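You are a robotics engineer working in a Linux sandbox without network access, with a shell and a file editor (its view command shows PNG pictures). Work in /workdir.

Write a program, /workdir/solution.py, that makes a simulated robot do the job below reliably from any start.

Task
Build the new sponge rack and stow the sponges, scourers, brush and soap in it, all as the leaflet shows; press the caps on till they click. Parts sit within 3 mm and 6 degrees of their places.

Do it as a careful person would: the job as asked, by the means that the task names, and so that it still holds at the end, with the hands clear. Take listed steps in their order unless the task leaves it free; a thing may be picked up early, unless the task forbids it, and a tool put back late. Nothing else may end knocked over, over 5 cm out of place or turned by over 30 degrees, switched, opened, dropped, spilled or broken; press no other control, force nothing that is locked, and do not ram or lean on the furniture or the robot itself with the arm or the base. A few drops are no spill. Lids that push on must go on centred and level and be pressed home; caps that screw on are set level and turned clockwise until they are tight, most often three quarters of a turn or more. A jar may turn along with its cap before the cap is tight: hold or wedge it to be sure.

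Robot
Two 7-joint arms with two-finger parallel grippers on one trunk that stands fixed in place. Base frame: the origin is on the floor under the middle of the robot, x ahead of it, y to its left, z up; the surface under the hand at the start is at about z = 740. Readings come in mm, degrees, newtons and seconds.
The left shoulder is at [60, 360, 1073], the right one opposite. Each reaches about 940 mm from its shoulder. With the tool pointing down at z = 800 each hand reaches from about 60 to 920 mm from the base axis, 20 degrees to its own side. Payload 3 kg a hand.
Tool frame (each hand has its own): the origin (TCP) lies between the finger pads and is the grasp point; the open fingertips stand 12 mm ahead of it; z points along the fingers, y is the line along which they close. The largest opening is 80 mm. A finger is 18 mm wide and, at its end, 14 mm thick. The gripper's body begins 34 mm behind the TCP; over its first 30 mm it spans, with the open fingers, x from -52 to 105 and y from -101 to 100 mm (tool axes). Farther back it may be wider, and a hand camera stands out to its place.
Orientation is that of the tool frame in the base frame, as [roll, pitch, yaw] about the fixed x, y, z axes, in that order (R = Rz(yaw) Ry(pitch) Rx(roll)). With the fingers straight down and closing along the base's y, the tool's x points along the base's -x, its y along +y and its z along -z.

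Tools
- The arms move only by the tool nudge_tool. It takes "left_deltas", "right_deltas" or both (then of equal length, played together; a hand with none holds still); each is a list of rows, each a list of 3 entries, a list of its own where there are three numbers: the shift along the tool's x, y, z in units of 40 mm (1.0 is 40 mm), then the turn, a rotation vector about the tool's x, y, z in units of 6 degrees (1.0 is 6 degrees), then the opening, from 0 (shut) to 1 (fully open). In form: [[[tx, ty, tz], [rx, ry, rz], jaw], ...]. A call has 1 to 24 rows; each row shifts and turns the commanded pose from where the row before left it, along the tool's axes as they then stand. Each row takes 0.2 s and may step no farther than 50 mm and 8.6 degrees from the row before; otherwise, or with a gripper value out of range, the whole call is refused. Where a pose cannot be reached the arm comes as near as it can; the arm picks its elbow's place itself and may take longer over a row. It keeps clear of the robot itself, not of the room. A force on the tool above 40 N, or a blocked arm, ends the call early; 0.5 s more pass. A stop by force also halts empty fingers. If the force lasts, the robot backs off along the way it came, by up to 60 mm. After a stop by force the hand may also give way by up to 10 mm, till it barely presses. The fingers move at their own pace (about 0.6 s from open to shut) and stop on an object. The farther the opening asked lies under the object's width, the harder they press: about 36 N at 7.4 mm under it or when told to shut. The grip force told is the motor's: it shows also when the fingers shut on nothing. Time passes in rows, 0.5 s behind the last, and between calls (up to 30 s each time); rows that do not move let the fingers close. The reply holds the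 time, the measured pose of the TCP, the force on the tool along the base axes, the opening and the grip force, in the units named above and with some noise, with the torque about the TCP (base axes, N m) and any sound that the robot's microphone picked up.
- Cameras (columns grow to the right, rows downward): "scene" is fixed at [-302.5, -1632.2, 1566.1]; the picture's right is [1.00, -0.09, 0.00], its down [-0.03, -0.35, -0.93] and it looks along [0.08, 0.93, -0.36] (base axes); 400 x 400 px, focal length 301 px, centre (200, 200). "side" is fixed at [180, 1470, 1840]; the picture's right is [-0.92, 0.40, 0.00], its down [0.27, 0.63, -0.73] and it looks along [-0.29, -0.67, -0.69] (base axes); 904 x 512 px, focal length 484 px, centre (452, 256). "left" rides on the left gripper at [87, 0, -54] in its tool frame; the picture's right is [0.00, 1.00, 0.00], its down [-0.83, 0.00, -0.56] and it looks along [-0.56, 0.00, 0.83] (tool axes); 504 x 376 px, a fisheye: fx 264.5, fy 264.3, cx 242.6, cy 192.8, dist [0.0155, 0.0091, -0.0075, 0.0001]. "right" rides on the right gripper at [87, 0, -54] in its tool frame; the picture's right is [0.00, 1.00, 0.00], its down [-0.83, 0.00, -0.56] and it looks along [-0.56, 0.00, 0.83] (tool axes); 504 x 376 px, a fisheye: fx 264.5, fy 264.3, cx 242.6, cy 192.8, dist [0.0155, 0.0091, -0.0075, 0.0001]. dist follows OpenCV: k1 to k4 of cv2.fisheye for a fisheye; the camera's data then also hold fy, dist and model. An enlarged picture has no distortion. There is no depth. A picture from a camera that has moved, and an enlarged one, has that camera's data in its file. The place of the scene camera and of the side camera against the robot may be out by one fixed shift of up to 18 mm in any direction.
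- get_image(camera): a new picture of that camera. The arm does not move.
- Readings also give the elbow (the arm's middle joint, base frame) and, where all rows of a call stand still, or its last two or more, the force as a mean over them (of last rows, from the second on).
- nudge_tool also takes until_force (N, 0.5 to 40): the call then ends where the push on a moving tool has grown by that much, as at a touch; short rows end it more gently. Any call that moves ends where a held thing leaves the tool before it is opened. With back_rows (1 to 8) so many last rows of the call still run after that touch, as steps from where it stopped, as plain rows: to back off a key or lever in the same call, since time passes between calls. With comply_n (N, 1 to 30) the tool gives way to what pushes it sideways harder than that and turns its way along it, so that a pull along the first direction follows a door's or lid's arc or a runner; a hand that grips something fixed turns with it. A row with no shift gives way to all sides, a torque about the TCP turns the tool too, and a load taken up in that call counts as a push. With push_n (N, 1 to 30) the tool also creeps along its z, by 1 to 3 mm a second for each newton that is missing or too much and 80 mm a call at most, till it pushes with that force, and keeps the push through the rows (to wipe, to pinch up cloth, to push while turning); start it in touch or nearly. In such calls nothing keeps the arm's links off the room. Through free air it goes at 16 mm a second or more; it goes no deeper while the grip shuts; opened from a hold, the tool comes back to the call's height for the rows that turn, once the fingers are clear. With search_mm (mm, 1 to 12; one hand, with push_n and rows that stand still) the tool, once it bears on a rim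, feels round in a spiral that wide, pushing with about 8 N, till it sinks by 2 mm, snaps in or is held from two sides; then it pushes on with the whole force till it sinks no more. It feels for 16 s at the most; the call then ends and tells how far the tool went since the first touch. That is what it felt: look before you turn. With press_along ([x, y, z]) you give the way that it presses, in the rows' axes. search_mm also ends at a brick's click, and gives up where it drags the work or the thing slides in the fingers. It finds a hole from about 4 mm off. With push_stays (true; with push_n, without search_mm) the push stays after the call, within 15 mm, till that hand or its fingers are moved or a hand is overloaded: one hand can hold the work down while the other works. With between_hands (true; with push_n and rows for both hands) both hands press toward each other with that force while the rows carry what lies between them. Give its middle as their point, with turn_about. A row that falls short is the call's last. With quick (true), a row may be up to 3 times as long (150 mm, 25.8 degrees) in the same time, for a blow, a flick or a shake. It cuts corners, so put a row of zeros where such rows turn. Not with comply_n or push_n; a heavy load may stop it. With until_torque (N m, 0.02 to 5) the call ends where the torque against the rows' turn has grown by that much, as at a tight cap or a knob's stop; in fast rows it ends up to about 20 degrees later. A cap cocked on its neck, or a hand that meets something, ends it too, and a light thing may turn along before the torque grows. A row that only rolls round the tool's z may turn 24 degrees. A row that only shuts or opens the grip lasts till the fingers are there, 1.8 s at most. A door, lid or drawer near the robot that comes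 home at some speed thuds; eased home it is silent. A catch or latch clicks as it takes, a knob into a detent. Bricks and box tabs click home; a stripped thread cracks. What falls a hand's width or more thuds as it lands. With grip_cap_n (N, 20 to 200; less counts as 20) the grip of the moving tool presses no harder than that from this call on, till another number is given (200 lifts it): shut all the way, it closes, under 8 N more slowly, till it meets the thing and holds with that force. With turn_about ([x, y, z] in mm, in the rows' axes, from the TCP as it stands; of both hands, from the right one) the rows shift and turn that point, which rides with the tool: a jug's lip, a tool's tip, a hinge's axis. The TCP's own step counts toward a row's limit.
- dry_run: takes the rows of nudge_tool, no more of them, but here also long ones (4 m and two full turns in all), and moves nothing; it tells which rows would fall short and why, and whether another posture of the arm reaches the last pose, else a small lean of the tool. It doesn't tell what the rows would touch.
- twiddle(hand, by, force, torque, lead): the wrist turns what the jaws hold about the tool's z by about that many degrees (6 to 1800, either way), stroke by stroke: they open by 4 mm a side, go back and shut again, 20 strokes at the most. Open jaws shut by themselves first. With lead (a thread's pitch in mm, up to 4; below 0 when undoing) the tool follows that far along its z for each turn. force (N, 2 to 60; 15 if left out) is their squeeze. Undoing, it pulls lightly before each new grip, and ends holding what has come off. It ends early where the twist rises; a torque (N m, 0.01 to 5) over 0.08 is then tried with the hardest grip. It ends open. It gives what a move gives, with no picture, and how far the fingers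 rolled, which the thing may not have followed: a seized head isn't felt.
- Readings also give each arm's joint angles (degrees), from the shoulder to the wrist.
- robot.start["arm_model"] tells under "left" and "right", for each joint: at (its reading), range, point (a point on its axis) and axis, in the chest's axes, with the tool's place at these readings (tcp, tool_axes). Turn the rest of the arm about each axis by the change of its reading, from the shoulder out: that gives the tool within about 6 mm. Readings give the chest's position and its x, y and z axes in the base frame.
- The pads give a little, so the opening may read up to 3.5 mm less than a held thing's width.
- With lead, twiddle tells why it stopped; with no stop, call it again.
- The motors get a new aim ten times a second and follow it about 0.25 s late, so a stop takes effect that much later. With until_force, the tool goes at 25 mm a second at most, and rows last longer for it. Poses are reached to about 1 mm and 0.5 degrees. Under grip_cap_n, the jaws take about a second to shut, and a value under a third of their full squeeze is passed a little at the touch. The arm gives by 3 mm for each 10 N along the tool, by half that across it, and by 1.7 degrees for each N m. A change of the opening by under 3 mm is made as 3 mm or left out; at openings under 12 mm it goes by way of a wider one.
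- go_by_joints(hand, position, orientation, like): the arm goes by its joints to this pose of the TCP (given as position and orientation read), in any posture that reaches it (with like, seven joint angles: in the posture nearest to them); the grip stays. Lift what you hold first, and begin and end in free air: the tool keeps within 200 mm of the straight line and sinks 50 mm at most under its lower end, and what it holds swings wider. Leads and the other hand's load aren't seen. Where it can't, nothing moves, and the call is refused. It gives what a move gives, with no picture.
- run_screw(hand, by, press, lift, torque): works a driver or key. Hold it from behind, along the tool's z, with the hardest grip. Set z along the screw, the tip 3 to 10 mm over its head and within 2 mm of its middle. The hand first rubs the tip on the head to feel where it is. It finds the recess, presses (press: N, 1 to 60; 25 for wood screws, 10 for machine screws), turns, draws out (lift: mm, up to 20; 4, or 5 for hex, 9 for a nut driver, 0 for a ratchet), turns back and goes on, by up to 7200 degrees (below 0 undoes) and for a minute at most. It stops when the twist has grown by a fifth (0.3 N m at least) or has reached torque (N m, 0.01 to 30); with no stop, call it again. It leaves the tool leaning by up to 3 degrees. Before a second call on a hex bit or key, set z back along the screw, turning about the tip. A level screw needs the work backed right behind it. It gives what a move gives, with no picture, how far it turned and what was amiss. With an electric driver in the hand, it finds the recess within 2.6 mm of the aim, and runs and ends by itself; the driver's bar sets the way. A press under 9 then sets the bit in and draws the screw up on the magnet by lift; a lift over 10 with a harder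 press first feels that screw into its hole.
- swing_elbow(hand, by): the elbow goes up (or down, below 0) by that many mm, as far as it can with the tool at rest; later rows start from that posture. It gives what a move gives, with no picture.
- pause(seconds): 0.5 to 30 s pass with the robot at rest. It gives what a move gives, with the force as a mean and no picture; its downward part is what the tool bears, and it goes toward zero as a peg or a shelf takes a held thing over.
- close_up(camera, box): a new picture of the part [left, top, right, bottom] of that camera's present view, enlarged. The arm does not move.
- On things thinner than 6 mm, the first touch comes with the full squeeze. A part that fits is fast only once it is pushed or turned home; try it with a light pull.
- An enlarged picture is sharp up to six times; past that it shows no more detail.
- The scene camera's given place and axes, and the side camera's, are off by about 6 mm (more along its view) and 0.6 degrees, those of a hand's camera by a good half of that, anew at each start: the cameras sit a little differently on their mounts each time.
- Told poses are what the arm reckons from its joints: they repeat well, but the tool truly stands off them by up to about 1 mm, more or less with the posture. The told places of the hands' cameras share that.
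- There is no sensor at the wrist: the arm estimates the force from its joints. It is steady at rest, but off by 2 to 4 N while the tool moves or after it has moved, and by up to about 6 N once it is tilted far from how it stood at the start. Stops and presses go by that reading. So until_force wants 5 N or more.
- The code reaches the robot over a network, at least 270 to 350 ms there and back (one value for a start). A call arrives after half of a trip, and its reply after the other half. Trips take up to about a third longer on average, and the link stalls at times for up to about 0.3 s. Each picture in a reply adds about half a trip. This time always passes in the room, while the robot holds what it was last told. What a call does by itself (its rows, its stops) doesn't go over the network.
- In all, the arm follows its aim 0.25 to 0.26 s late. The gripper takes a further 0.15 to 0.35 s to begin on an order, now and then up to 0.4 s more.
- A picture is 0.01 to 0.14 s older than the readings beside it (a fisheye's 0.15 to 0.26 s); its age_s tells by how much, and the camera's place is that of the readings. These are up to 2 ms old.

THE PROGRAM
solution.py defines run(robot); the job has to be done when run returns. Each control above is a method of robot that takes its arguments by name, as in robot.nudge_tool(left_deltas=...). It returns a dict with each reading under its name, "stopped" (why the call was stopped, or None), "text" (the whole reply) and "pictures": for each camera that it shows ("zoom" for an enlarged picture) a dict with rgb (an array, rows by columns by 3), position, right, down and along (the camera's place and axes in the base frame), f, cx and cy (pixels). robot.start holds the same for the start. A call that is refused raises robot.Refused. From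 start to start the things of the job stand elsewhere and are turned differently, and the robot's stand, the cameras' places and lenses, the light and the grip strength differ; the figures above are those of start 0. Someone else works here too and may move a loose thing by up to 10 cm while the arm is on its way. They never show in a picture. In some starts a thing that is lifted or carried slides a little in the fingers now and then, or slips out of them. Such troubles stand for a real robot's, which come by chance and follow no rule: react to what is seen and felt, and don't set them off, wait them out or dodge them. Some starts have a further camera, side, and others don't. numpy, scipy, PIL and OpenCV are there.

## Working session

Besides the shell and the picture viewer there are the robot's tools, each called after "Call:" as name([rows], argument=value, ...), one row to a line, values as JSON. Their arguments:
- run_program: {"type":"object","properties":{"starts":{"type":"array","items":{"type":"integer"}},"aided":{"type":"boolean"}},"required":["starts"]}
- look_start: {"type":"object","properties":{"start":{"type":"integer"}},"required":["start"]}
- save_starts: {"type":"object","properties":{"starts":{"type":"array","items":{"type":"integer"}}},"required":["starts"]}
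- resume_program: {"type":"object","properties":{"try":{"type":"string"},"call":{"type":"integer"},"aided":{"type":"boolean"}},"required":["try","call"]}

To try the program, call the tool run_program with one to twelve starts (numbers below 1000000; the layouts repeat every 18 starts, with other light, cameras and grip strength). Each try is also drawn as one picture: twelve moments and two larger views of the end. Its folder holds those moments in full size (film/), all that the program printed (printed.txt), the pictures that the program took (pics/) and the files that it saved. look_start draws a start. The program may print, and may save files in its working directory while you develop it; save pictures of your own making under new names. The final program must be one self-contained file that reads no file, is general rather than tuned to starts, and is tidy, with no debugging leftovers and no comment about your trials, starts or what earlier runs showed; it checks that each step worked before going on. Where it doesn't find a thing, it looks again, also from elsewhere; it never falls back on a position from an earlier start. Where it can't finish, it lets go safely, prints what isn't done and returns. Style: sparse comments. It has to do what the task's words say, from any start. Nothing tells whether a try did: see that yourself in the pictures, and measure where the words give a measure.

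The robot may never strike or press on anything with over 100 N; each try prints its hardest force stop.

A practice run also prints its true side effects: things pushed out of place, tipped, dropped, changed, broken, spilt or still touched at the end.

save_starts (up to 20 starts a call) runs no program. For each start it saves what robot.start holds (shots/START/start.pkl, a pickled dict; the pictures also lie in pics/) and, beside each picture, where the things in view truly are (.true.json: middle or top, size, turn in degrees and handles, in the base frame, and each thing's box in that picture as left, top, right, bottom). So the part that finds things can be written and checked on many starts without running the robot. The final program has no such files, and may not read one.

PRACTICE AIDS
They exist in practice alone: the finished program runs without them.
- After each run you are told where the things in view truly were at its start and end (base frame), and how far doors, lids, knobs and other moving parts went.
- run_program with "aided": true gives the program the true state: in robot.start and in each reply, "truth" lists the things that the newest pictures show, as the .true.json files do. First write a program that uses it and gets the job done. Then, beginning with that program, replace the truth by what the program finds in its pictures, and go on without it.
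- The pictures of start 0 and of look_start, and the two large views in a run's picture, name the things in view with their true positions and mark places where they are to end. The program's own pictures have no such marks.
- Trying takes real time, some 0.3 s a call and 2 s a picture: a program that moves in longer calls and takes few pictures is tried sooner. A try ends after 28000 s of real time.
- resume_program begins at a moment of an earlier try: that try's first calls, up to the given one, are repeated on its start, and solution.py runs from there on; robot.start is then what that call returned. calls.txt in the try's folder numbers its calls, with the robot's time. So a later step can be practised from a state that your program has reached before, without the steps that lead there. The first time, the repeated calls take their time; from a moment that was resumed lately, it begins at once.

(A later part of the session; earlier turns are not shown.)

```bash
cd /workdir && wc -l src/*.py && cat src/a_geom.py src/b_vision.py
```

```text
  109 src/a_geom.py
  399 src/b_vision.py
  172 src/c_parts.py
  280 src/d_arm.py
  377 src/e_scene.py
  263 src/f_job.py
  371 src/g_job.py
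    9 src/z_run.py
 1980 total
import copy
import itertools
from contextlib import suppress
from dataclasses import dataclass, field

import cv2
import numpy as np
from scipy import ndimage
from scipy.spatial import ConvexHull, cKDTree
from scipy.spatial.transform import Rotation

X, Y, Z = np.eye(3)
TABLE = 740.0
MAT = 750.0
TALLEST = MAT + 105     # no loose thing stands higher


class Trouble(Exception):
    """A step did not work out; it may be tried again."""


# ---------------------------------------------------------------- poses (4 x 4, mm, degrees)

def frame(axes=None, at=(0, 0, 0)):
    pose = np.eye(4)
    if axes is not None:
        pose[:3, :3] = axes
    pose[:3, 3] = at
    return pose


def shift(x=0.0, y=0.0, z=0.0):
    return frame(at=(x, y, z))


def turn(axis, degrees=1.0):
    return frame(cv2.Rodrigues(np.radians(np.multiply(axis, degrees, dtype=float)))[0])


def flat(x, y, z, yaw=0.0):
    return shift(x, y, z) @ turn(Z, yaw)


def inverse(pose):
    return frame(pose[:3, :3].T, -pose[:3, :3].T @ pose[:3, 3])


def apply(pose, points):
    return np.asarray(points, float) @ pose[:3, :3].T + pose[:3, 3]


def norm(v):
    return np.linalg.norm(v, axis=-1)


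def unit(v):
    return v / np.maximum(norm(v), 1e-9)[..., None]


def rotvec(axes):
    return Rotation.from_matrix(axes[:3, :3]).as_rotvec(degrees=True)


def gap(a, b):
    """Distance and angle between two poses."""
    return norm(a[:3, 3] - b[:3, 3]), norm(rotvec(a[:3, :3] @ b[:3, :3].T))


def angle(a, b):
    return np.degrees(np.arccos(np.clip(unit(a) @ unit(b), -1, 1)))


def heading(v):
    return np.degrees(np.arctan2(v[1], v[0]))


def wrap(degrees, period=360):
    return (degrees + period / 2) % period - period / 2


def swing(a, b):
    """The least turn that takes direction a to b."""
    axis = np.cross(a, b)
    return turn(unit(axis) if norm(axis) > 1e-6 else unit(np.cross(a, [0.6, 0.8, 0.1])), angle(a, b))


def varied(pose, v):
    """The pose shifted by v[:3] and turned by v[3:], along its own axes."""
    return pose @ shift(*v[:3]) @ turn(v[3:])


def about(centre, change):
    """The change, made in the frame centre."""
    return centre @ change @ inverse(centre)


def tilt(pose):
    return angle(pose[:3, 2], Z)


def raised(pose, height):
    return shift(z=height) @ pose


def tool_down(at, yaw=0.0, lean=0.0):
    """Fingers down, the camera looking along yaw; lean swings the fingers that way."""
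    return flat(*at, yaw) @ turn(Y, 180 - lean)


# ---------------------------------------------------------------- pictures and edge fitting

def contrast(a, b, floor=-1.0):
    return np.maximum((a - b) / (a + b + 20), floor)


CUES = {
    'dark': lambda r, g, b: -0.4 * np.log(r + g + b + 60),
    'light': lambda r, g, b: 0.6 * np.log(r + g + b + 60),
    'edge': lambda r, g, b: 0.5 * np.log(np.dstack([r, g, b]) + 20),
    'red': lambda r, g, b: contrast(r, np.maximum(g, b), 0.17),
    'green': lambda r, g, b: contrast(g, np.maximum(r, b), 0.08),
    'blue': lambda r, g, b: contrast(b, np.maximum(r, g), 0.11),
    'yellow': lambda r, g, b: contrast(np.minimum(r, g), b, 0.2),
    'teal': lambda r, g, b: contrast(np.minimum(g, b), r, 0.11),
    'wood': lambda r, g, b: contrast(r, b, 0.13),
}


class View:
    """An enlarged (pinhole) picture of a hand's camera; mount is that camera's calibration."""

    def __init__(self, picture, mount, distance):
        self.rgb = picture['rgb']
        self.f = picture['f']
        self.centre = np.array([picture['cx'], picture['cy']]) - 0.5
        axes = Rotation.from_matrix(np.column_stack([picture[k] for k in ('right', 'down', 'along')]))
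        self.told = frame(axes.as_matrix(), picture['position'])
        self.mount = mount
        self.detail = self.f / distance
        self.cues = {}
        self.free = np.ones(self.rgb.shape[:2], np.uint8)

    @property
    def pose(self):
        return self.told @ self.mount

    @property
    def eye(self):
        return self.pose[:3, 3]

    def project(self, points):
        local = apply(inverse(self.pose), points)
        return local[..., :2] / np.maximum(local[..., 2:], 1.0) * self.f + self.centre

    def on_plane(self, pixels, z):
        pixels = np.asarray(pixels, float)
        rays = np.concatenate([(pixels - self.centre) / self.f, np.ones_like(pixels[..., :1])], -1)
        rays = rays @ self.pose[:3, :3].T
        return self.eye + rays * (z - self.eye[2]) / np.minimum(rays[..., 2:], -1e-3)

    def scale(self, points):
        """Pixels to the millimetre."""
        return self.f / np.maximum((points - self.eye) @ self.pose[:3, 2], 20)

    def sharpen(self, parts):
        """Doubles the detail with enlarged parts of the same view."""
        self.rgb = cv2.resize(self.rgb, None, fx=2, fy=2)
        self.free = cv2.resize(self.free, None, fx=2, fy=2)
        self.f, self.centre, self.detail = 2 * self.f, 2 * self.centre + 0.5, 2 * self.detail
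        total, weights = 8 * np.float32(self.rgb), np.full((*self.free.shape, 1), 8.0)
        for part in parts:
            corners = box((0, part.rgb.shape[1] - 1), (0, part.rgb.shape[0] - 1), (0,))[:, :2]
            rays = np.column_stack([(corners - part.centre) / part.f, np.ones(4)]) * 500
            warp = cv2.getPerspectiveTransform(np.float32(corners), np.float32(self.project(apply(part.pose, rays))))
            inner = ndimage.distance_transform_cdt(np.pad(part.free[1:-1, 1:-1], 1)).astype(np.float32)
            rgb, weight = (cv2.warpPerspective(image, warp, self.free.shape[::-1]) for image in (part.rgb, inner))
            gain = self.rgb[weight > 1].mean(0) / (rgb[weight > 1].mean(0) + 1e-3)
            total += rgb * gain * weight[..., None]
            weights += weight[..., None]
        self.rgb = np.uint8(np.clip(total / weights + 0.5, 0, 255))

    def hide(self, corners):
        """Leaves out what a convex body covers."""
        hull = cv2.convexHull(np.clip(self.project(corners), -9000, 9000).astype(np.int32))
        cv2.fillConvexPoly(self.free, hull, 0)

    def without(self, bodies):
        other = copy.copy(self)
        other.free = self.free.copy()
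        for corners in bodies:
            other.hide(corners)
        return other

    def cropped(self, points, margin):
        """The part of the picture round the points."""
        pixels, size, other = self.project(points), np.array(self.free.shape[::-1]), copy.copy(self)
        low = np.clip(pixels.min(0) - margin * self.detail, 0, size - 16).astype(int)
        high = np.clip(pixels.max(0) + margin * self.detail, low + 16, size).astype(int)
        window = slice(low[1], high[1]), slice(low[0], high[0])
        other.rgb, other.free, other.centre, other.cues = self.rgb[window], self.free[window].copy(), self.centre - low, {}
        return other

    def shows(self, pixels):
        return sample(self.free, pixels, cv2.INTER_NEAREST) > 0

    def cue(self, name, pixels, blur=0.0):
        """The named cue's values at the pixels."""
        if name not in self.cues:
            rgb = self.rgb.astype(np.float32)
            if name in TEXTURES:
                image = TEXTURES[name](np.log(rgb.sum(2) + 60), self.detail)
            else:
                image = CUES[name](*cv2.GaussianBlur(rgb, (0, 0), 0.7 + 0.08 * self.detail).transpose(2, 0, 1))
            self.cues[name] = np.int16(image * 4000)
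        image = cv2.GaussianBlur(self.cues[name], (0, 0), blur) if blur else self.cues[name]
        return sample(image, pixels, border=cv2.BORDER_REPLICATE) / np.float32(4000)


def grain(light, scale):
    """Fine texture that runs every way, as on wire wool."""
    fine = cv2.GaussianBlur(light, (0, 0), 0.4 + 0.15 * scale)
    gx, gy = (cv2.Scharr(fine, cv2.CV_32F, *d) / 32 for d in ((1, 0), (0, 1)))
    xx, yy, xy = (cv2.GaussianBlur(m, (0, 0), 1 + 0.7 * scale) for m in (gx * gx, gy * gy, gx * gy))
    return np.minimum(np.sqrt(np.maximum((xx + yy) / 2 - np.hypot((xx - yy) / 2, xy), 0)) * (3 + 2 * scale), 0.8)


def mesh(light, scale):
    """Texture that fills an area, as a basket's wires do."""
    fine = cv2.GaussianBlur(light, (0, 0), 0.5 + 0.2 * scale) - cv2.GaussianBlur(light, (0, 0), 0.5 + 2 * scale)
    energy = cv2.resize(cv2.GaussianBlur(fine ** 2, (0, 0), 3 * scale), None, fx=0.5 / scale, fy=0.5 / scale)
    wide, narrow = (cv2.getStructuringElement(cv2.MORPH_ELLIPSE, (n, n)) for n in (19, 13))
    return cv2.resize(0.2 * np.log(4e-4 + cv2.dilate(cv2.erode(energy, wide), narrow)), light.shape[::-1])


TEXTURES = {'grain': grain, 'mesh': mesh}


def sample(image, pixels, how=cv2.INTER_LINEAR, border=cv2.BORDER_CONSTANT):
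    spots = np.asarray(pixels, np.float32).reshape(-1, 2)
    padded = np.zeros((len(spots) // 1024 + 1, 1024, 2), np.float32)
    padded.reshape(-1, 2)[:len(spots)] = spots
    values = cv2.remap(image, padded, None, how, borderMode=border)
    return values.reshape(-1, *image.shape[2:])[:len(spots)].reshape(np.shape(pixels)[:-1] + image.shape[2:])


class Shape:
    """What of a thing makes edges: convex bodies, wires, and rims that show from the side they face."""

    def __init__(self):
        self.points = np.zeros((0, 3))
        self.parts = []

    def add(self, kind, points, cue='edge', facing=None):
        self.parts.append((len(self.points) + np.arange(len(points)), kind, cue, facing))
        self.points = np.vstack([self.points, points])
        return self

    def body(self, points, cue='edge'):
        return self.add('body', points, cue)

    def rim(self, points, facing=None, cue='edge'):
        return self.add('rim', points, cue, facing)

    def wire(self, a, b, radius, cue='light'):
        ends = np.vstack([ring(radius, z, 8) for z in (0, norm(np.subtract(b, a)))])
        return self.add('wire', apply(shift(*a) @ swing(Z, np.subtract(b, a)), ends), cue)

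    def only(self, parts):
        other = Shape()
        for ids, *rest in self.parts[parts]:
            other.add(rest[0], self.points[ids], *rest[1:])
        return other

    def squeezed(self, axis, factor):
        other = copy.copy(self)
        other.points = self.points - np.outer(self.points @ axis, axis) * (1 - factor)
        return other

    def cloud(self, step=4.0):
        """Points all over the thing."""
        spots = []
        for ids, kind, _, _ in self.parts:
            corners = self.points[ids]
            if kind == 'rim':
                faces = np.stack([corners[:-1], corners[1:], corners[1:]], 1)
            else:
                faces = corners[ConvexHull(corners, qhull_options='QJ').simplices]
            for face in faces:
                t = np.linspace(0, 1, int(norm(face - np.roll(face, 1, 0)).max() / step * 1.5) + 2)
                u, v = (k.ravel() for k in np.meshgrid(t, t))
                spots.append((np.column_stack([u, v, 1 - u - v]) @ face)[u + v <= 1.001])
        spots = np.vstack(spots)
        spots = spots[np.argsort(-norm(spots - spots.mean(0)))]
        return spots[np.unique(np.floor(spots / step), axis=0, return_index=True)[1]]

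    def edges(self, view, pose, spacing, masked=True):
        """Spots on the visible edges, as (vertex, vertex, share), their cues and their outward normals."""
        pixels = view.project(apply(pose, self.points))
        eye = apply(inverse(pose), view.eye)
        hulls = {k: ids[cv2.convexHull(np.float32(pixels[ids]), clockwise=True, returnPoints=False)[:, 0]]
                 for k, (ids, kind, _, _) in enumerate(self.parts) if kind != 'rim'}
        bodies = {k: norm(self.points[ids].mean(0) - eye) for k, (ids, kind, _, _) in enumerate(self.parts) if kind == 'body'}
        found = []
        for k, (ids, kind, cue, facing) in enumerate(self.parts):
            if cue is None or (facing is not None and unit(eye - self.points[ids[0]]) @ facing < 0.15):
                continue
            line = ids if kind == 'rim' else np.append(hulls[k], hulls[k][0])
            steps = np.diff(pixels[line], axis=0)
            length = np.append(0, np.cumsum(norm(steps) + 1e-9))
            at = np.arange(spacing / 2, length[-1], max(spacing, length[-1] / 600))
            i = np.searchsorted(length, at) - 1
            share = (at - length[i]) / (length[i + 1] - length[i])
            spots = pixels[line[i]] + steps[i] * share[:, None]
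            keep = view.shows(spots) if masked else np.ones(len(spots), bool)
            for other, distance in bodies.items() if kind == 'body' else ():
                if other != k and (distance < bodies[k] or self.parts[other][2] == cue):
                    keep &= ~inside(pixels[hulls[other]], spots)
            if keep.any():
                found.append((line[i][keep], line[i + 1][keep], share[keep], cue, outward(steps[i])[keep]))
        return found


def outward(steps):
    return unit(steps)[:, ::-1] * [-1, 1]


def inside(hull, spots):
    sides = outward(np.roll(hull, -1, 0) - hull)
    return (spots @ sides.T - (sides * hull).sum(1)).max(1, initial=-1e9) < 1.5


class Match:
    """For spots on a shape's edges, the picture's edge within reach (mm)."""

    def __init__(self, shape, pose, view, reach, spacing=7):
        self.shape, self.view = shape, view
        found = shape.edges(view, pose, spacing) or [(np.zeros(0, int), np.zeros(0, int), np.zeros(0), 'dark', np.zeros((0, 2)))]
        self.a, self.b, self.share, self.normals = (np.concatenate([part[k] for part in found]) for k in (0, 1, 2, 4))
        cues = np.concatenate([[part[3]] * len(part[0]) for part in found])
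        points = self.points(pose)
        spots, self.scale = view.project(points), view.scale(points)
        spans = reach * self.scale[:, None] + 2
        offsets = np.arange(-int(spans.max(initial=2)) - 1, int(spans.max(initial=2)) + 2.0)
        strength = np.zeros((len(spots), len(offsets)))
        for cue in set(cues):
            strength[cues == cue] = self.strength(cue, spots[cues == cue], self.normals[cues == cue], offsets)
        middle = strength[:, 1:-1]
        peaks = middle * (middle >= strength[:, :-2]) * (middle > strength[:, 2:]) * (abs(offsets[1:-1]) <= spans)
        rows, k = np.arange(len(spots)), (np.sqrt(peaks) * np.exp(-(offsets[1:-1] / spans) ** 2)).argmax(1)
        low, top, high = (strength[rows, k + d] for d in range(3))
        offset = offsets[k + 1] + np.clip((high - low) / (4 * top - 2 * low - 2 * high + 1e-9), -0.5, 0.5)
        self.targets = spots + self.normals * offset[:, None]
        self.weights = np.clip(peaks[rows, k] / 0.035 - 0.15, 0, 1)

    def points(self, pose):
        a, b = self.shape.points[self.a], self.shape.points[self.b]
        return apply(pose, a + (b - a) * (self.share[:, None]))

    def strength(self, cue, spots, normals, offsets):
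        along = normals[:, ::-1] * [1, -1]
        grid = spots[:, None] + normals[:, None] * np.arange(offsets[0] - 1, offsets[-1] + 2)[:, None]
        profile = sum(self.view.cue(cue, grid + along[:, None] * k) for k in (-3, -1.5, 0, 1.5, 3)) / 5
        fall = profile[:, :-2] - profile[:, 2:]
        return (norm(fall) / 1.7 if cue == 'edge' else np.maximum(fall, 0)) * self.view.shows(grid[:, 1:-1])

    def misfits(self, pose):
        return ((self.view.project(self.points(pose)) - self.targets) * self.normals).sum(1) / self.scale


def adjust(sights, spread, reach, finest, rounds=6):
    """Finds the numbers that draw shapes onto the pictures' edges; spread says how large each is likely to be.

    A sight is (shape, view, the shape's pose as a function of the numbers, the view's own likely offset).
    Gives the numbers and the share of the edges that agree, all sides of a shape counting alike.
    """
    free, count = np.flatnonzero(spread), np.count_nonzero(spread)
    prior = np.diag(1 / np.concatenate([np.array(spread)[free], *[(slack, slack, 0.15) for *_, slack in sights]]) ** 2)
    v, own = np.zeros(len(spread)), np.zeros((len(sights), 3))
    for near in np.geomspace(reach, finest, rounds):
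        misfits, slopes, weights, votes = [], [], [], []
        for k, (shape, view, place, _) in enumerate(sights):
            offset = shift(*view.pose[:3, :2] @ own[k, :2])
            match = Match(shape, offset @ place(v), view, near)
            misfit = match.misfits(offset @ place(v))
            slope = np.zeros((len(misfit), len(prior)))
            for column, step in enumerate(np.eye(len(v))[free]):
                slope[:, column] = (match.misfits(offset @ place(v + 0.01 * step)) - misfit) / 0.01
            slope[:, count + 3 * k:count + 3 * k + 3] = np.column_stack([match.normals, np.ones(len(misfit))])
            misfits.append(misfit + own[k, 2])
            slopes.append(slope)
            weights.append(match.weights)
            votes.append(evenly(match.normals))
        r, jacobian, weight, vote = map(np.concatenate, (misfits, slopes, weights, votes))
        step = np.zeros(len(prior))
        for _ in range(6):
            weighted = jacobian.T * weight / (1 + (2 * (r + jacobian @ step) / near) ** 2) ** 1.5 / (0.4 + near) ** 2
            step = -np.linalg.solve(weighted @ jacobian + prior, weighted @ r + prior @ np.append(v[free], own))
        v[free] += step[:count]
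        own += step[count:].reshape(-1, 3)
    return v, (weight * (abs(r + jacobian @ step) < finest)) @ vote / max(vote.sum(), 2.5)


def evenly(normals):
    """Weights by which a long straight edge counts for little more than a short one."""
    ways = np.round(heading(normals.T) / 45).astype(int) % 8
    return 1 / (np.bincount(ways, minlength=8)[ways] + 4)


def fit(shape, pose, views, centre, spread, reach=4.0, finest=0.5, slack=0.5):
    """Moves the pose, about the frame centre, onto the edges. Gives it and the share of its edges that agree."""
    def place(v):
        return varied(centre, v) @ inverse(centre) @ pose

    v, share = adjust([(shape, view, place, slack) for view in views], spread, reach, finest)
    return place(v), share


def prominence(shape, pose, view):
    """How much better the shape fits there than just beside: among wires, a colourless outline fits anywhere."""
    poses = [pose] + [shift(*view.pose[:3, :3] @ way) @ pose for way in ring(3.5, 0, 5)[:5]]
    shares = [fit(shape, tried, [view], tried, [0.3, 0.3, 0.3, 0, 0, 0], 1.0)[1] for tried in poses]
    return shares[0] - np.mean(shares[1:])


# ---------------------------------------------------------------- searching the worktop

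CELL = 2.0
WORKTOP = np.array([[220.0, -560.0], [900.0, 900.0]])


def grid(region, z, cell=CELL):
    x, y = np.meshgrid(*(np.arange(a, b, cell) for a, b in np.transpose(region)), indexing='ij')
    return np.dstack([x, y, np.full_like(x, z)])


def edge_maps(view, cue, pixels):
    """For 16 headings, where an edge that faces that way stands out in a plan of the picture."""
    plan = view.cue(cue, pixels, 0.3 * CELL * view.detail).reshape(*pixels.shape[:2], -1)
    gx, gy = np.gradient(plan, axis=(0, 1))
    seen = view.shows(pixels)
    maps = np.empty((16, *seen.shape), np.float32)
    for k, t in enumerate(np.arange(16, dtype=np.float32) * np.pi / 8):
        fall, across = -gx * np.cos(t) - gy * np.sin(t), norm(gx * np.sin(t) - gy * np.cos(t))
        fall = (norm(fall) if cue == 'edge' else fall[..., 0]) - across
        strength = np.clip(fall / (0.08 if cue == 'edge' else 0.05), 0, 1).astype(np.float32) * seen
        strength = cv2.GaussianBlur(cv2.dilate(strength, np.ones((3, 3))), (0, 0), 0.8)
        maps[k] = strength - 0.7 * cv2.blur(strength, (21, 21))
    return maps


def scan(shape, lies, views, region, count):
    """The poses in the region, among the given lies, that the views' edges speak for most, with their scores."""
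    cells = grid(region, 0)
    size = np.array(cells.shape[:2])
    scores = np.zeros((len(lies), *size), np.float32)
    heights = np.array([apply(lie, shape.points)[:, 2] for lie in lies])
    levels = np.round((heights.min(1) + heights.max(1)) / 4) * 2
    pad = int(max(norm(apply(lie, shape.points)[:, :2]).max() for lie in lies) / CELL + 0.4 * np.ptp(heights) / CELL) + 8
    for view, level in itertools.product(views, np.unique(levels)):
        seen = view.shows(view.project(cells + level * Z))
        if not seen.any():
            continue
        low, high = np.argwhere(seen).min(0), np.argwhere(seen).max(0) + 1
        pixels = view.project(grid(region[0] + CELL * np.array([low - pad, high + pad - 0.5]), level))
        maps = {cue: edge_maps(view, cue, pixels) for _, _, cue, _ in shape.parts if cue}
        lively = np.max([m.max(0) for cue, m in maps.items() if cue != 'edge' or len(maps) == 1], 0) > 0.5
        lively = cv2.blur(np.float32(lively), (pad, pad))[pad:-pad, pad:-pad] * pad > 1
        chosen = np.flatnonzero(levels == level)
        scores[chosen] -= 0.15 * seen
        tile = int(np.clip(14 * (view.eye[2] - level) / (np.ptp(heights[chosen[0]]) + 1), 40, 200) / CELL)
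        for corner in itertools.product(*map(range, low, high, (tile, tile))):
            (i, j), (m, n) = corner - low, np.minimum(tile, high - corner)
            if not lively[i:i + m, j:j + n].any():
                continue
            middle = cells[corner[0] + m // 2, corner[1] + n // 2]
            for k in chosen:
                marks = template(shape, shift(*middle) @ lies[k], view, level, middle, pad)
                scores[k, corner[0]:corner[0] + m, corner[1]:corner[1] + n] += sum(
                    weight * maps[cue][way, i + di:i + di + m, j + dj:j + dj + n] for weight, cue, way, di, dj in marks)
        if level == levels.max():
            view.cues.clear()
    best = scores.max(0)
    found, apart = [], max(7, pad // 5)
    while len(found) < count and best.max() > 0.08:
        i, j = np.unravel_index(best.argmax(), size)
        found.append((shift(*cells[i, j]) @ lies[scores[:, i, j].argmax()], best[i, j]))
        best[max(i - apart, 0):i + apart + 1, max(j - apart, 0):j + apart + 1] = 0
    return found


def template(shape, pose, view, level, origin, pad):
    """The shape's edges in a plan at that level, as (weight, cue, heading, cell, cell)."""
    pixels = view.project(apply(pose, shape.points))
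    found = shape.edges(view, pose, np.ptp(pixels, axis=0).sum() / 24 + 1, masked=False)
    if not found:
        return []
    a, b, share, normals = (np.concatenate([part[k] for part in found]) for k in (0, 1, 2, 4))
    spots = pixels[a] + (pixels[b] - pixels[a]) * share[:, None]
    at = view.on_plane(spots, level)
    out = view.on_plane(spots + normals, level) - at
    along = unit(view.on_plane(spots + normals[:, ::-1] * [1, -1], level) - at)
    out -= along * (out * along).sum(1, keepdims=True)
    places = np.clip(np.round((at - origin)[:, :2] / CELL).astype(int) + pad, 0, 2 * pad)
    weights = evenly(normals)
    cues = [part[3] for part in found for _ in part[0]]
    return list(zip((weights / weights.sum()).tolist(), cues, np.round(heading(out.T) / 22.5).astype(int) % 16, *places.T))
```

```bash
cd /workdir && cat src/c_parts.py src/d_arm.py
```

```text
# ---------------------------------------------------------------- the parts (origin: middle of the underside)

def ring(radius, z, n=48):
    t = np.linspace(0, 2 * np.pi, n + 1)
    return np.column_stack([radius * np.cos(t), radius * np.sin(t), np.full(n + 1, float(z))])


def lathe(*profile):
    return np.vstack([ring(r, z) for r, z in profile])


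def oblong(a, b, corner, z):
    """A closed line round a rectangle of half sides a and b."""
    arcs = ring(corner, z, 24)
    sides = ((1, 1), (-1, 1), (-1, -1), (1, -1))
    line = np.vstack([arcs[6 * k:6 * k + 7] + [i * (a - corner), j * (b - corner), 0] for k, (i, j) in enumerate(sides)])
    return np.vstack([line, line[:1]])


def box(xs, ys, zs):
    return np.array(list(itertools.product(xs, ys, zs)), float)


@dataclass(eq=False)
class Kind:
    name: str
    shape: Shape
    period: int = 180           # degrees of turn after which it looks the same; 0 if it is round
    holds: tuple = ()           # (point between the pads, the hand's heading or None for any, width)
    soft: bool = False          # it gives in the grip
    rolls: bool = False         # it may lie on its side
    falls: bool = False         # after a fall it may lie on its side
    ball: bool = False          # its outline does not tell how it is turned
    airy: bool = False          # one can see through it
    good: float = 0.3           # the share of its edges that agree where it truly is
    rough: float = 0.5          # how well its outline is known
    sketch: Shape = None        # as much of its shape as it takes to search for it

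    def __post_init__(self):
        self.low, self.high = self.shape.points.min(0), self.shape.points.max(0)
        self.middle = np.array([0, 0, self.high[2] / 2])
        self.size = norm(self.shape.points - self.middle).max()
        self.cloud = self.shape.cloud(max(4, self.size / 35))
        self.sketch = self.sketch or self.shape
        self.hull = self.shape.points[ConvexHull(self.shape.points).vertices]

    def turn_for(self, distance):
        """The turn, in degrees, that moves its outline about that far."""
        return 0 if self.ball else min(np.degrees(distance / self.size), 20)

    def lies(self, level, fallen=False):
        """The ways it can rest at that level, upright or on its side."""
        step = min(np.degrees(8 / self.size), 30)
        if not fallen:
            return [flat(0, 0, level, yaw) for yaw in np.arange(0, self.period or 1, 30 if self.rolls else step)]
        return [flat(0, 0, level, yaw) @ self.tipped(90) for yaw in np.arange(0, 180 if self.period == 180 else 360, step)]

    def tipped(self, degrees):
        pose = turn(X, degrees) @ shift(*-self.middle)
        return raised(pose, -apply(pose, self.hull)[:, 2].min())

    def doubts(self, pose):
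        """Turns about its middle that a rough look may have missed."""
        axis = pose[:3, 2]
        if self is SOAP:
            return [turn(axis, degrees) for degrees in range(20, 360, 20)]
        if self is CAP:
            return [swing(axis, way) for way in box(*[(-1, 0, 1)] * 3) if way.any()]
        if self.rolls:
            props = (-30, -15, 15, 30) if abs(axis[2]) < 0.7 else ()
            return ([turn(way, degrees) for way in (X, Y) for degrees in (-20, 20)]
                    + [raised(turn(unit(np.cross(Z, axis)), degrees), self.size * abs(degrees) / 60) for degrees in props])
        return []


def base_shape():
    def rib(x, y, a, b):
        return np.vstack([oblong(a, b, 0.8, 7), oblong(a, b, 0.8, 12.2), oblong(a - 0.7, b - 0.7, 0.3, 13)]) + [x, y, 0]

    shape = Shape().rim(oblong(150, 55, 0.3, 7), Z).body(box((-40, 40), (-55, -49.5), (7, 13.7)), 'teal')
    shape.body(rib(114, 0, 1.7, 30), 'dark').body(rib(-114, 0, 1.7, 30), 'dark')
    for i in (1, -1):
        shape.body(rib(i * 80, 45.8, 20, 1.7), 'dark').body(rib(i * 80, -45.8, 20, 1.7), 'dark')
        shape.body(lathe((12.5, 7), (12.5, 27)) + i * PITCH * X, None)
        for radius, z in (12.5, 27), (10.3, 27), (8.5, 25.2):
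            shape.rim(ring(radius, z) + i * PITCH * X, Z)
    return shape.add('wire', box((-150, 150), (-55, 55), (6, 7)), None)


def leaflet_shape(height, rows):
    lean = shift(z=6.5) @ turn(X, 60)
    shape = Shape().rim(apply(lean, [(-210, height, 0), (-210, 0, 0), (210, 0, 0), (210, height, 0)]))
    for x in np.linspace(-201, 201, 5):
        shape.wire(*apply(lean, [(x, 3, 0), (x, 3 + 88.3 * rows, 0)]), 0.6, 'dark')
    for y in 3 + 88.3 * np.arange(rows + 1):
        shape.wire(*apply(lean, [(-201, y, 0), (201, y, 0)]), 0.6, 'dark')
    board = apply(lean, box((-211, 211), (0, 300), (-6, 0)))
    return shape.add('wire', board, None).add('wire', box((-211, 211), (0, 190), (0, 4)), None)


def pan_shape():
    shape = Shape().rim(oblong(110.4, 42.2, 8.6, 16), Z).rim(oblong(108.4, 40.2, 6.6, 16), Z)
    return shape.rim(oblong(109.5, 41.3, 8, 8), cue=None).rim(oblong(108.5, 40.2, 7, 0), cue=None)


def post_shape(shoulder, top):
    shape = Shape().body(lathe((7.3, 0), (8, 0.7), (8, shoulder - 0.5), (7.5, shoulder)))
    return shape.body(lathe((5, shoulder), (5, top - 1.5), (3.5, top))).rim(ring(3.5, top), Z).rim(ring(7.7, shoulder), Z)


def basket(name, dividers):
    shape = Shape().add('wire', box((-112, 112), (-44, 44), (2, 3)), None)
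    for i in (1, -1):
        shape.body(lathe((9.5, 16), (9.5, 30)) + i * PITCH * X).rim(ring(5.5, 30) + i * PITCH * X, Z)
    for z, i in itertools.product((28.5, 16.5, 1.6), (1, -1)):
        shape.wire((-112, i * 46.1, z), (112, i * 46.1, z), 1.35).wire((i * 116, -42, z), (i * 116, 42, z), 1.35)
    for x, z in itertools.product(dividers, (16.5, 28.5)):
        shape.wire((x, -43, z), (x, 43, z), 1.2)
    sketch = Shape().body(box((-116, 116), (-46, 46), (2, 28)), 'mesh')
    return Kind(f'{name} basket', shape, 180, [((0, 0, 22.5), 90, 2.4)], airy=True, good=0.4, sketch=sketch)


def sponge(colour, height):
    layers = (41.6, 24.8, 0), (43.6, 26.8, 2), (43.6, 26.8, height - 8), (42.8, 25.9, height)
    shape = Shape().body(np.vstack([oblong(a, b, 5, z) for a, b, z in layers]), colour)
    holds = [((x, 0, height - 6), 0, 53) for x in (0, -10, 10, -20, 20, -29, 29, -38, 38)]
    return Kind(f'{colour} sponge', shape, 180, holds, soft=True, falls=True, good=0.55, rough=0.9)


def cap_shape():
    body = lathe((10.1, 0), (10.6, 0.5), (10.6, 16.8), (9.9, 18.8), (8.1, 19.7))
    return Shape().body(body, 'teal').rim(ring(5, 0), -Z).add('wire', body)


def soap_shape():
    shape = Shape().body(lathe((19, 0), (21.1, 2), (21.1, 62), (19, 67), (12.7, 74.7)))
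    shape.body(lathe((10.7, 74.7), (10.7, 84.1)), 'teal').body(lathe((8.5, 94.5), (8.5, 99.8), (6.5, 102.8)), 'teal')
    return shape.body(Shape().wire((0, -5, 98.4), (0, -19.5, 97.4), 2.7).points, 'teal')


def brush_shape():
    shape = Shape().body(lathe((21, 22.3), (21, 28.2), (18, 31)), 'wood')
    shape.body(lathe((11.5, 31), (13, 52), (9, 56)), 'wood').rim(ring(9, 56), Z)
    return shape.body(lathe((20, 0), (18, 22)), None)


def scourer_shape():
    t = np.radians(np.arange(-90, 91, 15))
    return Shape().body(lathe(*zip(7 + 16.8 * np.cos(t), 15.8 + 18.4 * np.sin(t))), 'grain')


PITCH = 134.0
BASE = Kind('base', base_shape(), 360, sketch=base_shape().only(slice(4)))
LEAFLET = Kind('leaflet', leaflet_shape(298, 3), 360, rough=1.5, sketch=leaflet_shape(95, 1).only(slice(-2)))
PAN = Kind('drip pan', pan_shape(), 180,
           [((x, y, z), 0, 2) for z in (14, 17) for x in (0, -22, 22, -44, 44) for y in (41, -41)],
           good=0.5, sketch=Shape().rim(oblong(110.4, 42.2, 8.6, 16), cue='light'))
SHORT_POST = Kind('short post', post_shape(40, 72), 0, [((0, 0, 39), None, 16)], rolls=True, good=0.5)
TALL_POST = Kind('tall post', post_shape(84, 108), 0, [((0, 0, 76), None, 16)], rolls=True, good=0.5)
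POSTS = SHORT_POST, TALL_POST
SPONGE_BASKET, BRUSH_BASKET = basket('sponge', [0]), basket('brush', [0, -58, 58])
YELLOW, GREEN, RED, BLUE = sponge('yellow', 28), sponge('green', 28), sponge('red', 24), sponge('blue', 22)
CAP = Kind('cap', cap_shape(), 0, [((0, 0, 11), None, 21)], rolls=True, good=0.5, rough=0.35,
           sketch=cap_shape().only(slice(2)))
SOAP = Kind('soap', soap_shape(), 360, [((0, 0, 85), None, 21), ((0, 0, 50), None, 42)], rolls=True, good=0.45,
            sketch=soap_shape().only(slice(1, None)))
BRUSH = Kind('brush', brush_shape(), 0, [((0, 0, 48.5), None, 25)], rolls=True, good=0.45)
SCOURER = Kind('scourer', scourer_shape(), 0, [((0, 0, 20), None, 44)], soft=True, ball=True, good=0.5, rough=1.5)
STOCK = [SPONGE_BASKET, BRUSH_BASKET, YELLOW, GREEN, RED, BLUE, BRUSH, SOAP, CAP, CAP, SCOURER, SCOURER,
         PAN, TALL_POST, TALL_POST, SHORT_POST, SHORT_POST]


# ---------------------------------------------------------------- the arms

OPEN, HIGH = 80.0, 1100.0
CAMERA = frame(np.column_stack([Y, [-0.8276, 0, -0.5613], [-0.5613, 0, 0.8276]]), (87, 0, -54))
PICTURE = np.array([504, 376])
HAND = np.array([((-25, 25), (-103, 103), (-112, -34)), ((-53, -24), (-19, 19), (-84, -43)),
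                 ((25, 80), (-12, 12), (-98, -66)), ((74, 100), (-23, 23), (-84, -46)),
                 ((100, 115), (-23, 23), (-78, -52)), ((-47, 47), (-47, 47), (-280, -107)),
                 ((-20, 20), (-103, 103), (-160, -107))], float)


def finger_boxes(opening):
    parts = ((9, 0, 14, -6, 12), (10, 8, 20, -15, -6), (11, 12, 26, -36, -15))
    return np.array([((-x, x), sorted((s * (opening / 2 + y0), s * (opening / 2 + y1))), (z0, z1))
                     for s in (1, -1) for x, y0, y1, z0, z1 in parts])


def pads_shape(opening):
    line = np.array([(9.3, 1, 8.85), (9.3, 9.8, 8.85), (9.3, 9.8, -5.9), (9.3, 8.4, -5.9), (-9.3, 8.4, -5.9), (-9.3, 1, -5.9)])
    line[:, 1] += opening / 2
    return Shape().rim(line[::-1], cue='dark').rim(line * [1, -1, 1], cue='dark')


class Arm:
    def __init__(self, robot, side):
        self.robot, self.side = robot, side
        self.sign = 1 if side == 'left' else -1
        model = robot.start['arm_model'][side]
        chest = frame(np.transpose(robot.start['chest axes']), robot.start['chest position'])
        self.zero, self.limits = np.array(model['at']), np.array(model['range'])
        self.pivots = apply(chest, model['point'])
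        self.axes = np.array(model['axis']) @ chest[:3, :3].T
        self.tcp = chest @ frame(np.transpose(model['tool_axes']), model['tcp'])
        self.shoulder = self.pivots[0]
        self.lens = robot.start['pictures'][side]
        self.mount = np.eye(4)
        self.heard = ''
        self.read(robot.start)
        self.aim = self.pose.copy()
        self.jaw = OPEN

    def read(self, reply):
        position, angles, force, width, joints = (
            reply[f'{self.side}_{name}'] for name in ('position', 'orientation', 'force', 'width', 'joint angles'))
        self.pose = frame(Rotation.from_euler('xyz', angles, degrees=True).as_matrix(), position)
        self.force, self.width, self.joints, self.reply = np.array(force), width, np.array(joints), reply
        self.squeeze = reply[f'{self.side}_grasp_force']
        self.heard += str(reply.get('heard', ''))

    def call(self, control, **arguments):
        try:
            return getattr(self.robot, control)(**arguments)
        except self.robot.Refused as refusal:
            self.aim = self.pose.copy()
            raise Trouble(f'{control} was refused: {refusal}') from None

    def chain(self, joints):
        """The tool's pose, and each joint's pivot and axis."""
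        turns = Rotation.from_rotvec(self.axes * (joints - self.zero)[:, None], degrees=True).as_matrix()
        axes, at, pivots, spins = np.eye(3), np.zeros(3), np.empty((7, 3)), np.empty((7, 3))
        for k, step in enumerate(turns):
            pivots[k], spins[k] = axes @ self.pivots[k] + at, axes @ self.axes[k]
            axes = axes @ step
            at = pivots[k] - axes @ self.pivots[k]
        return frame(axes, at) @ self.tcp, pivots, spins

    def reach(self, goal, joints, rounds=8, margin=3, eased=0):
        """Joint angles for the goal, by the least motion from these, or None."""
        low, high = self.limits[:, 0] + margin, self.limits[:, 1] - margin
        low[3] += 18
        low, high = np.minimum(low, joints), np.maximum(high, joints)
        for k in range(rounds):
            pose, pivots, axes = self.chain(joints)
            error = np.append((goal[:3, 3] - pose[:3, 3]) / 300, np.radians(rotvec(goal[:3, :3] @ pose[:3, :3].T)))
            if k and norm(error) < 0.004:
                return joints
            jacobian = np.vstack([np.cross(axes, pose[:3, 3] - pivots).T / 300, axes.T])
            pseudo = jacobian.T @ np.linalg.inv(jacobian @ jacobian.T + 1e-4 * np.eye(6))
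            ease = (self.zero - joints) * [1, 1, 1, 1, 1, 1, 0] * (0.1 if k < eased else 0)
            step = np.degrees(pseudo @ error) + ease - pseudo @ jacobian @ ease
            joints = np.clip(joints + step / max(1, abs(step).max() / 20), low, high)
        return None

    def posture(self, goal):
        """Joint angles for the goal, wherever the arm comes from, or None."""
        if norm(apply(goal, -210 * Z) - self.shoulder) > 800:
            return None
        bearing = heading(goal[:3, 3] - self.shoulder)
        swung = wrap(bearing - heading(self.tcp[:3, 3] - self.shoulder))
        roll = wrap(heading(goal[:3, 1]) - heading(self.tcp[:3, 1]) - swung)
        seed = self.zero + [swung * np.sign(self.axes[0, 2]), 0, 0, 0, 0, 0, roll * np.sign(self.axes[6, 2])]
        middle = self.limits[6].mean()
        seed[6] = middle + np.clip(wrap(seed[6] - middle), -150, 150)
        return self.reach(goal, seed, 20, 7, 5)

    def aloft(self, tool):
        """A pose high above that one, at an easy reach."""
        way = (tool[:3, 3] - self.shoulder) * [1, 1, 0]
        spot = self.shoulder * [1, 1, 0] + unit(way) * np.clip(norm(way), 380, 520) + HIGH * Z
        return tool_down(spot, heading(tool[:3, 1]) - 90)

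    def crowding(self, tool):
        """By how much the wrist comes nearer to the other arm's shoulder than is sure to be possible."""
        wrist = apply(tool, -207 * Z)[:2]
        wrist += 88 * unit(self.shoulder[:2] - wrist)
        return max(0, 275 - norm(wrist - self.shoulder[:2] * [1, -1]))

    def balls(self, joints):
        """Centres and radii of balls that hold the wrist and the forearm."""
        _, pivots, axes = self.chain(joints)
        wrist, elbow = pivots[5], pivots[3]
        centres = [wrist + axes[5] * k for k in (-55, 0, 55)] + [wrist + (elbow - wrist) * k for k in (0.3, 0.6, 1)]
        return np.array(centres), np.array([66, 72, 66, 85, 75, 75])

    def send(self, poses, **options):
        """Plays the poses as rows; tells whether all of them ran."""
        for k in range(0, len(poses), 24):
            rows = []
            for pose in poses[k:k + 24]:
                step = inverse(self.aim) @ pose
                rows.append([(step[:3, 3] / 40).tolist(), (rotvec(step) / 6).tolist(), self.jaw / OPEN])
                self.aim = pose
            self.read(self.call('nudge_tool', **{f'{self.side}_deltas': rows}, **options))
            if self.reply['stopped']:
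                self.aim = self.pose.copy()
                return False
        return True

    def follow(self, poses, stride=30.0, **options):
        rows = [row for a, b in zip([self.aim] + poses, poses) for row in between(a, b, stride)]
        width = self.width
        if self.send(rows, **options):
            return True
        if 'left the tool' not in self.reply['stopped'] or abs(self.width - width) > 1.5:
            return False
        done = np.argmin([np.dot(gap(self.pose, row), (1, 4)) for row in rows]) + 1    # a light squeeze was taken for none
        return self.follow(rows[done:], stride, **options)

    def go(self, *poses, stride=30.0):
        """Moves through free air and makes sure of getting there."""
        poses = list(poses)
        for _ in range(3):
            if not self.follow(poses, stride):
                raise Trouble(f'the {self.side} arm was stopped: {self.reply["stopped"]}')
            far, twisted = gap(self.pose, self.aim)
            if far < 2 and twisted < 1:
                return
            self.aim, poses = self.pose.copy(), poses[-1:]
        if far > 4 or twisted > 2:
            raise Trouble(f'the {self.side} arm fell short')

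    def rejoin(self, goal):
        """Goes to the goal by the joints, into the usual posture."""
        angles = Rotation.from_matrix(goal[:3, :3]).as_euler('xyz', degrees=True)
        usual = self.posture(goal)
        self.read(self.call('go_by_joints', hand=self.side, position=goal[:3, 3].tolist(), orientation=angles.tolist(),
                            like=(self.zero if usual is None else usual).tolist()))
        self.aim = self.pose.copy()

    def feel(self, goal, force=7.0, stride=3.0):
        """Moves slowly to the goal; tells whether it got there without a touch."""
        return self.follow([goal], stride, until_force=force)

    def grip(self, opening, force=200):
        self.jaw = float(np.clip(opening, 0, OPEN))
        for _ in range(3):
            if self.send([self.aim] * 3, grip_cap_n=force):
                return

    def zoom(self, low, high, distance=400.0):
        reply = self.call('close_up', camera=self.side, box=[int(n) for n in (*low, *high)])
        return View(reply['pictures']['zoom'], self.mount, distance)

    def look(self, points, margin=8.0, hide_fingers=True, sharp=False):
        """An enlarged picture of the place where the points are."""
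        local = apply(inverse(self.pose @ CAMERA @ self.mount), points)
        sideways = norm(local[:, :2]) + 1e-9
        off = np.arctan2(sideways, local[:, 2])
        bent = off * (1 + np.polyval([*self.lens['dist'][::-1], 0], off ** 2))
        pixels = local[:, :2] * (bent / sideways * self.lens['f'])[:, None] + [self.lens['cx'], self.lens['cy']]
        pad = margin * self.lens['f'] / norm(local).min()
        low, high = pixels.min(0) - pad, pixels.max(0) + pad
        grow = np.maximum(70 - (high - low), 0) / 2
        low, high = (np.clip(corner, 8, PICTURE - 8).round() for corner in (low - grow, high + grow))
        if (high - low).min() < 30:
            raise Trouble(f'the {self.side} camera does not face its mark')
        view = self.zoom(low, high, max(local[:, 2].mean(), 60))
        if sharp:
            size = (high - low) * 0.53
            corners = box(*np.transpose([low, high - size]), (0,))[:, :2]
            view.sharpen([self.zoom(corner, corner + size) for corner in corners])
        if hide_fingers:
            boxes = np.append(finger_boxes(self.width), [((-25, 25), (-70, 70), (-50, -34))], 0) + [-0.7, 0.7]
            for sides in boxes:
                view.hide(apply(view.told @ inverse(CAMERA), box(*sides)))
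        return view


def between(a, b, stride, twist=7.0):
    far, twisted = gap(a, b)
    count = int(max(1, np.ceil(far / stride - 0.01), np.ceil(twisted / twist - 0.01)))
    spin = rotvec(inverse(a) @ b)
    return [frame((a @ turn(spin * t))[:3, :3], a[:3, 3] + (b - a)[:3, 3] * t) for t in np.arange(1, count + 1) / count]


def sweep(a, b, pivot, long_way=False):
    """Poses from a to b on an arc round the pivot, turning about the vertical the short or the long way."""
    _, _, z, w = Rotation.from_matrix(b[:3, :3] @ a[:3, :3].T).as_quat()
    yaw = wrap(2 * np.degrees(np.arctan2(z, w)))
    yaw -= long_way * np.copysign(360, yaw)
    lean = rotvec(inverse(a) @ turn(Z, -yaw) @ b)
    ends = [np.array([norm((p[:3, 3] - pivot)[:2]), heading(p[:3, 3] - pivot), p[2, 3]]) for p in (a, b)]
    count = int(max(1, np.ceil(gap(a, b)[0] / 27), np.ceil(np.hypot(yaw, norm(lean)) / 6.8)))
    poses = []
    for t in np.arange(1, count + 1) / count:
        radius, bearing, height = ends[0] + (ends[1] - ends[0]) * t
        at = apply(flat(*pivot[:2], height, bearing), radius * X)
        poses.append(frame((turn(Z, yaw * t) @ a @ turn(lean * t))[:3, :3], at))
    return poses


class Space:
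    """What is in the arms' way, as a cloud of points above a floor."""

    FAR = 25.0

    def __init__(self, clouds=(), floor=TABLE):
        self.points, self.floor = np.vstack([np.zeros((0, 3)), *clouds]), floor
        self.tree = cKDTree(self.points)

    def clearance(self, pose, boxes):
        """How far the boxes, given in that frame, stay from everything."""
        middles, halves = boxes.mean(2), np.diff(boxes)[..., 0] / 2
        centres = apply(pose, middles)
        least = min(self.FAR, (centres[:, 2] - halves @ abs(pose[2, :3])).min() - self.floor)
        for middle, half, near in zip(middles, halves, self.tree.query_ball_point(centres, norm(halves) + self.FAR)):
            if near:
                least = min(least, (abs((self.points[near] - pose[:3, 3]) @ pose[:3, :3] - middle) - half).max(1).min())
        return least

    def room(self, tool, opening, load=None):
        """The least clearance of the fingers, the hand and its load, a (kind, grip)."""
        least = self.clearance(tool, np.append(finger_boxes(opening), HAND, 0))
        if load:
            kind, grip = load
            least = min(least, self.clearance(tool @ inverse(grip), np.column_stack([kind.low, kind.high])[None]))
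        return least

    def spares(self, arm, joints):
        """Whether the arm keeps off the table, the things and the other arm's shoulder."""
        centres, radii = arm.balls(joints)
        room = np.minimum(centres[:, 2] - TABLE - 12, self.tree.query(centres, distance_upper_bound=99)[0]) - radii
        return room.min() > 8 and norm((centres[1] - arm.shoulder * [1, -1, 1])[:2]) > 235

    def trace(self, arm, joints, poses):
        """The joint angles after following the poses, or None if the arm can't."""
        for pose in poses:
            joints = arm.reach(pose, joints)
            if joints is None or not self.spares(arm, joints):
                return None
        return joints

    def route(self, arm, start, joints, goal, opening, load=None):
        """A clear way from start to goal, up, across and down. Gives its poses and, from joint angles, the last ones."""
        first, last = (min(14, self.room(pose, opening, load)) - 1 for pose in (start, goal))
        for long_way in False, True:
            for height in min(start[2, 3], goal[2, 3]) + np.array([0, 35, 70, 110, 160, 220, 290]):
                a, b = (raised(p, max(height - p[2, 3], 0)) for p in (start, goal))
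                legs = between(start, a, 30), sweep(a, b, arm.shoulder, long_way), between(b, goal, 30)
                if any(self.room(p, opening, load) < needed for leg, needed in zip(legs, (first, 13, last)) for p in leg):
                    continue
                poses = sum(legs, [])
                if joints is None:
                    return poses, None
                end = self.trace(arm, joints, poses)
                if end is not None:
                    return poses, end
        return None
```

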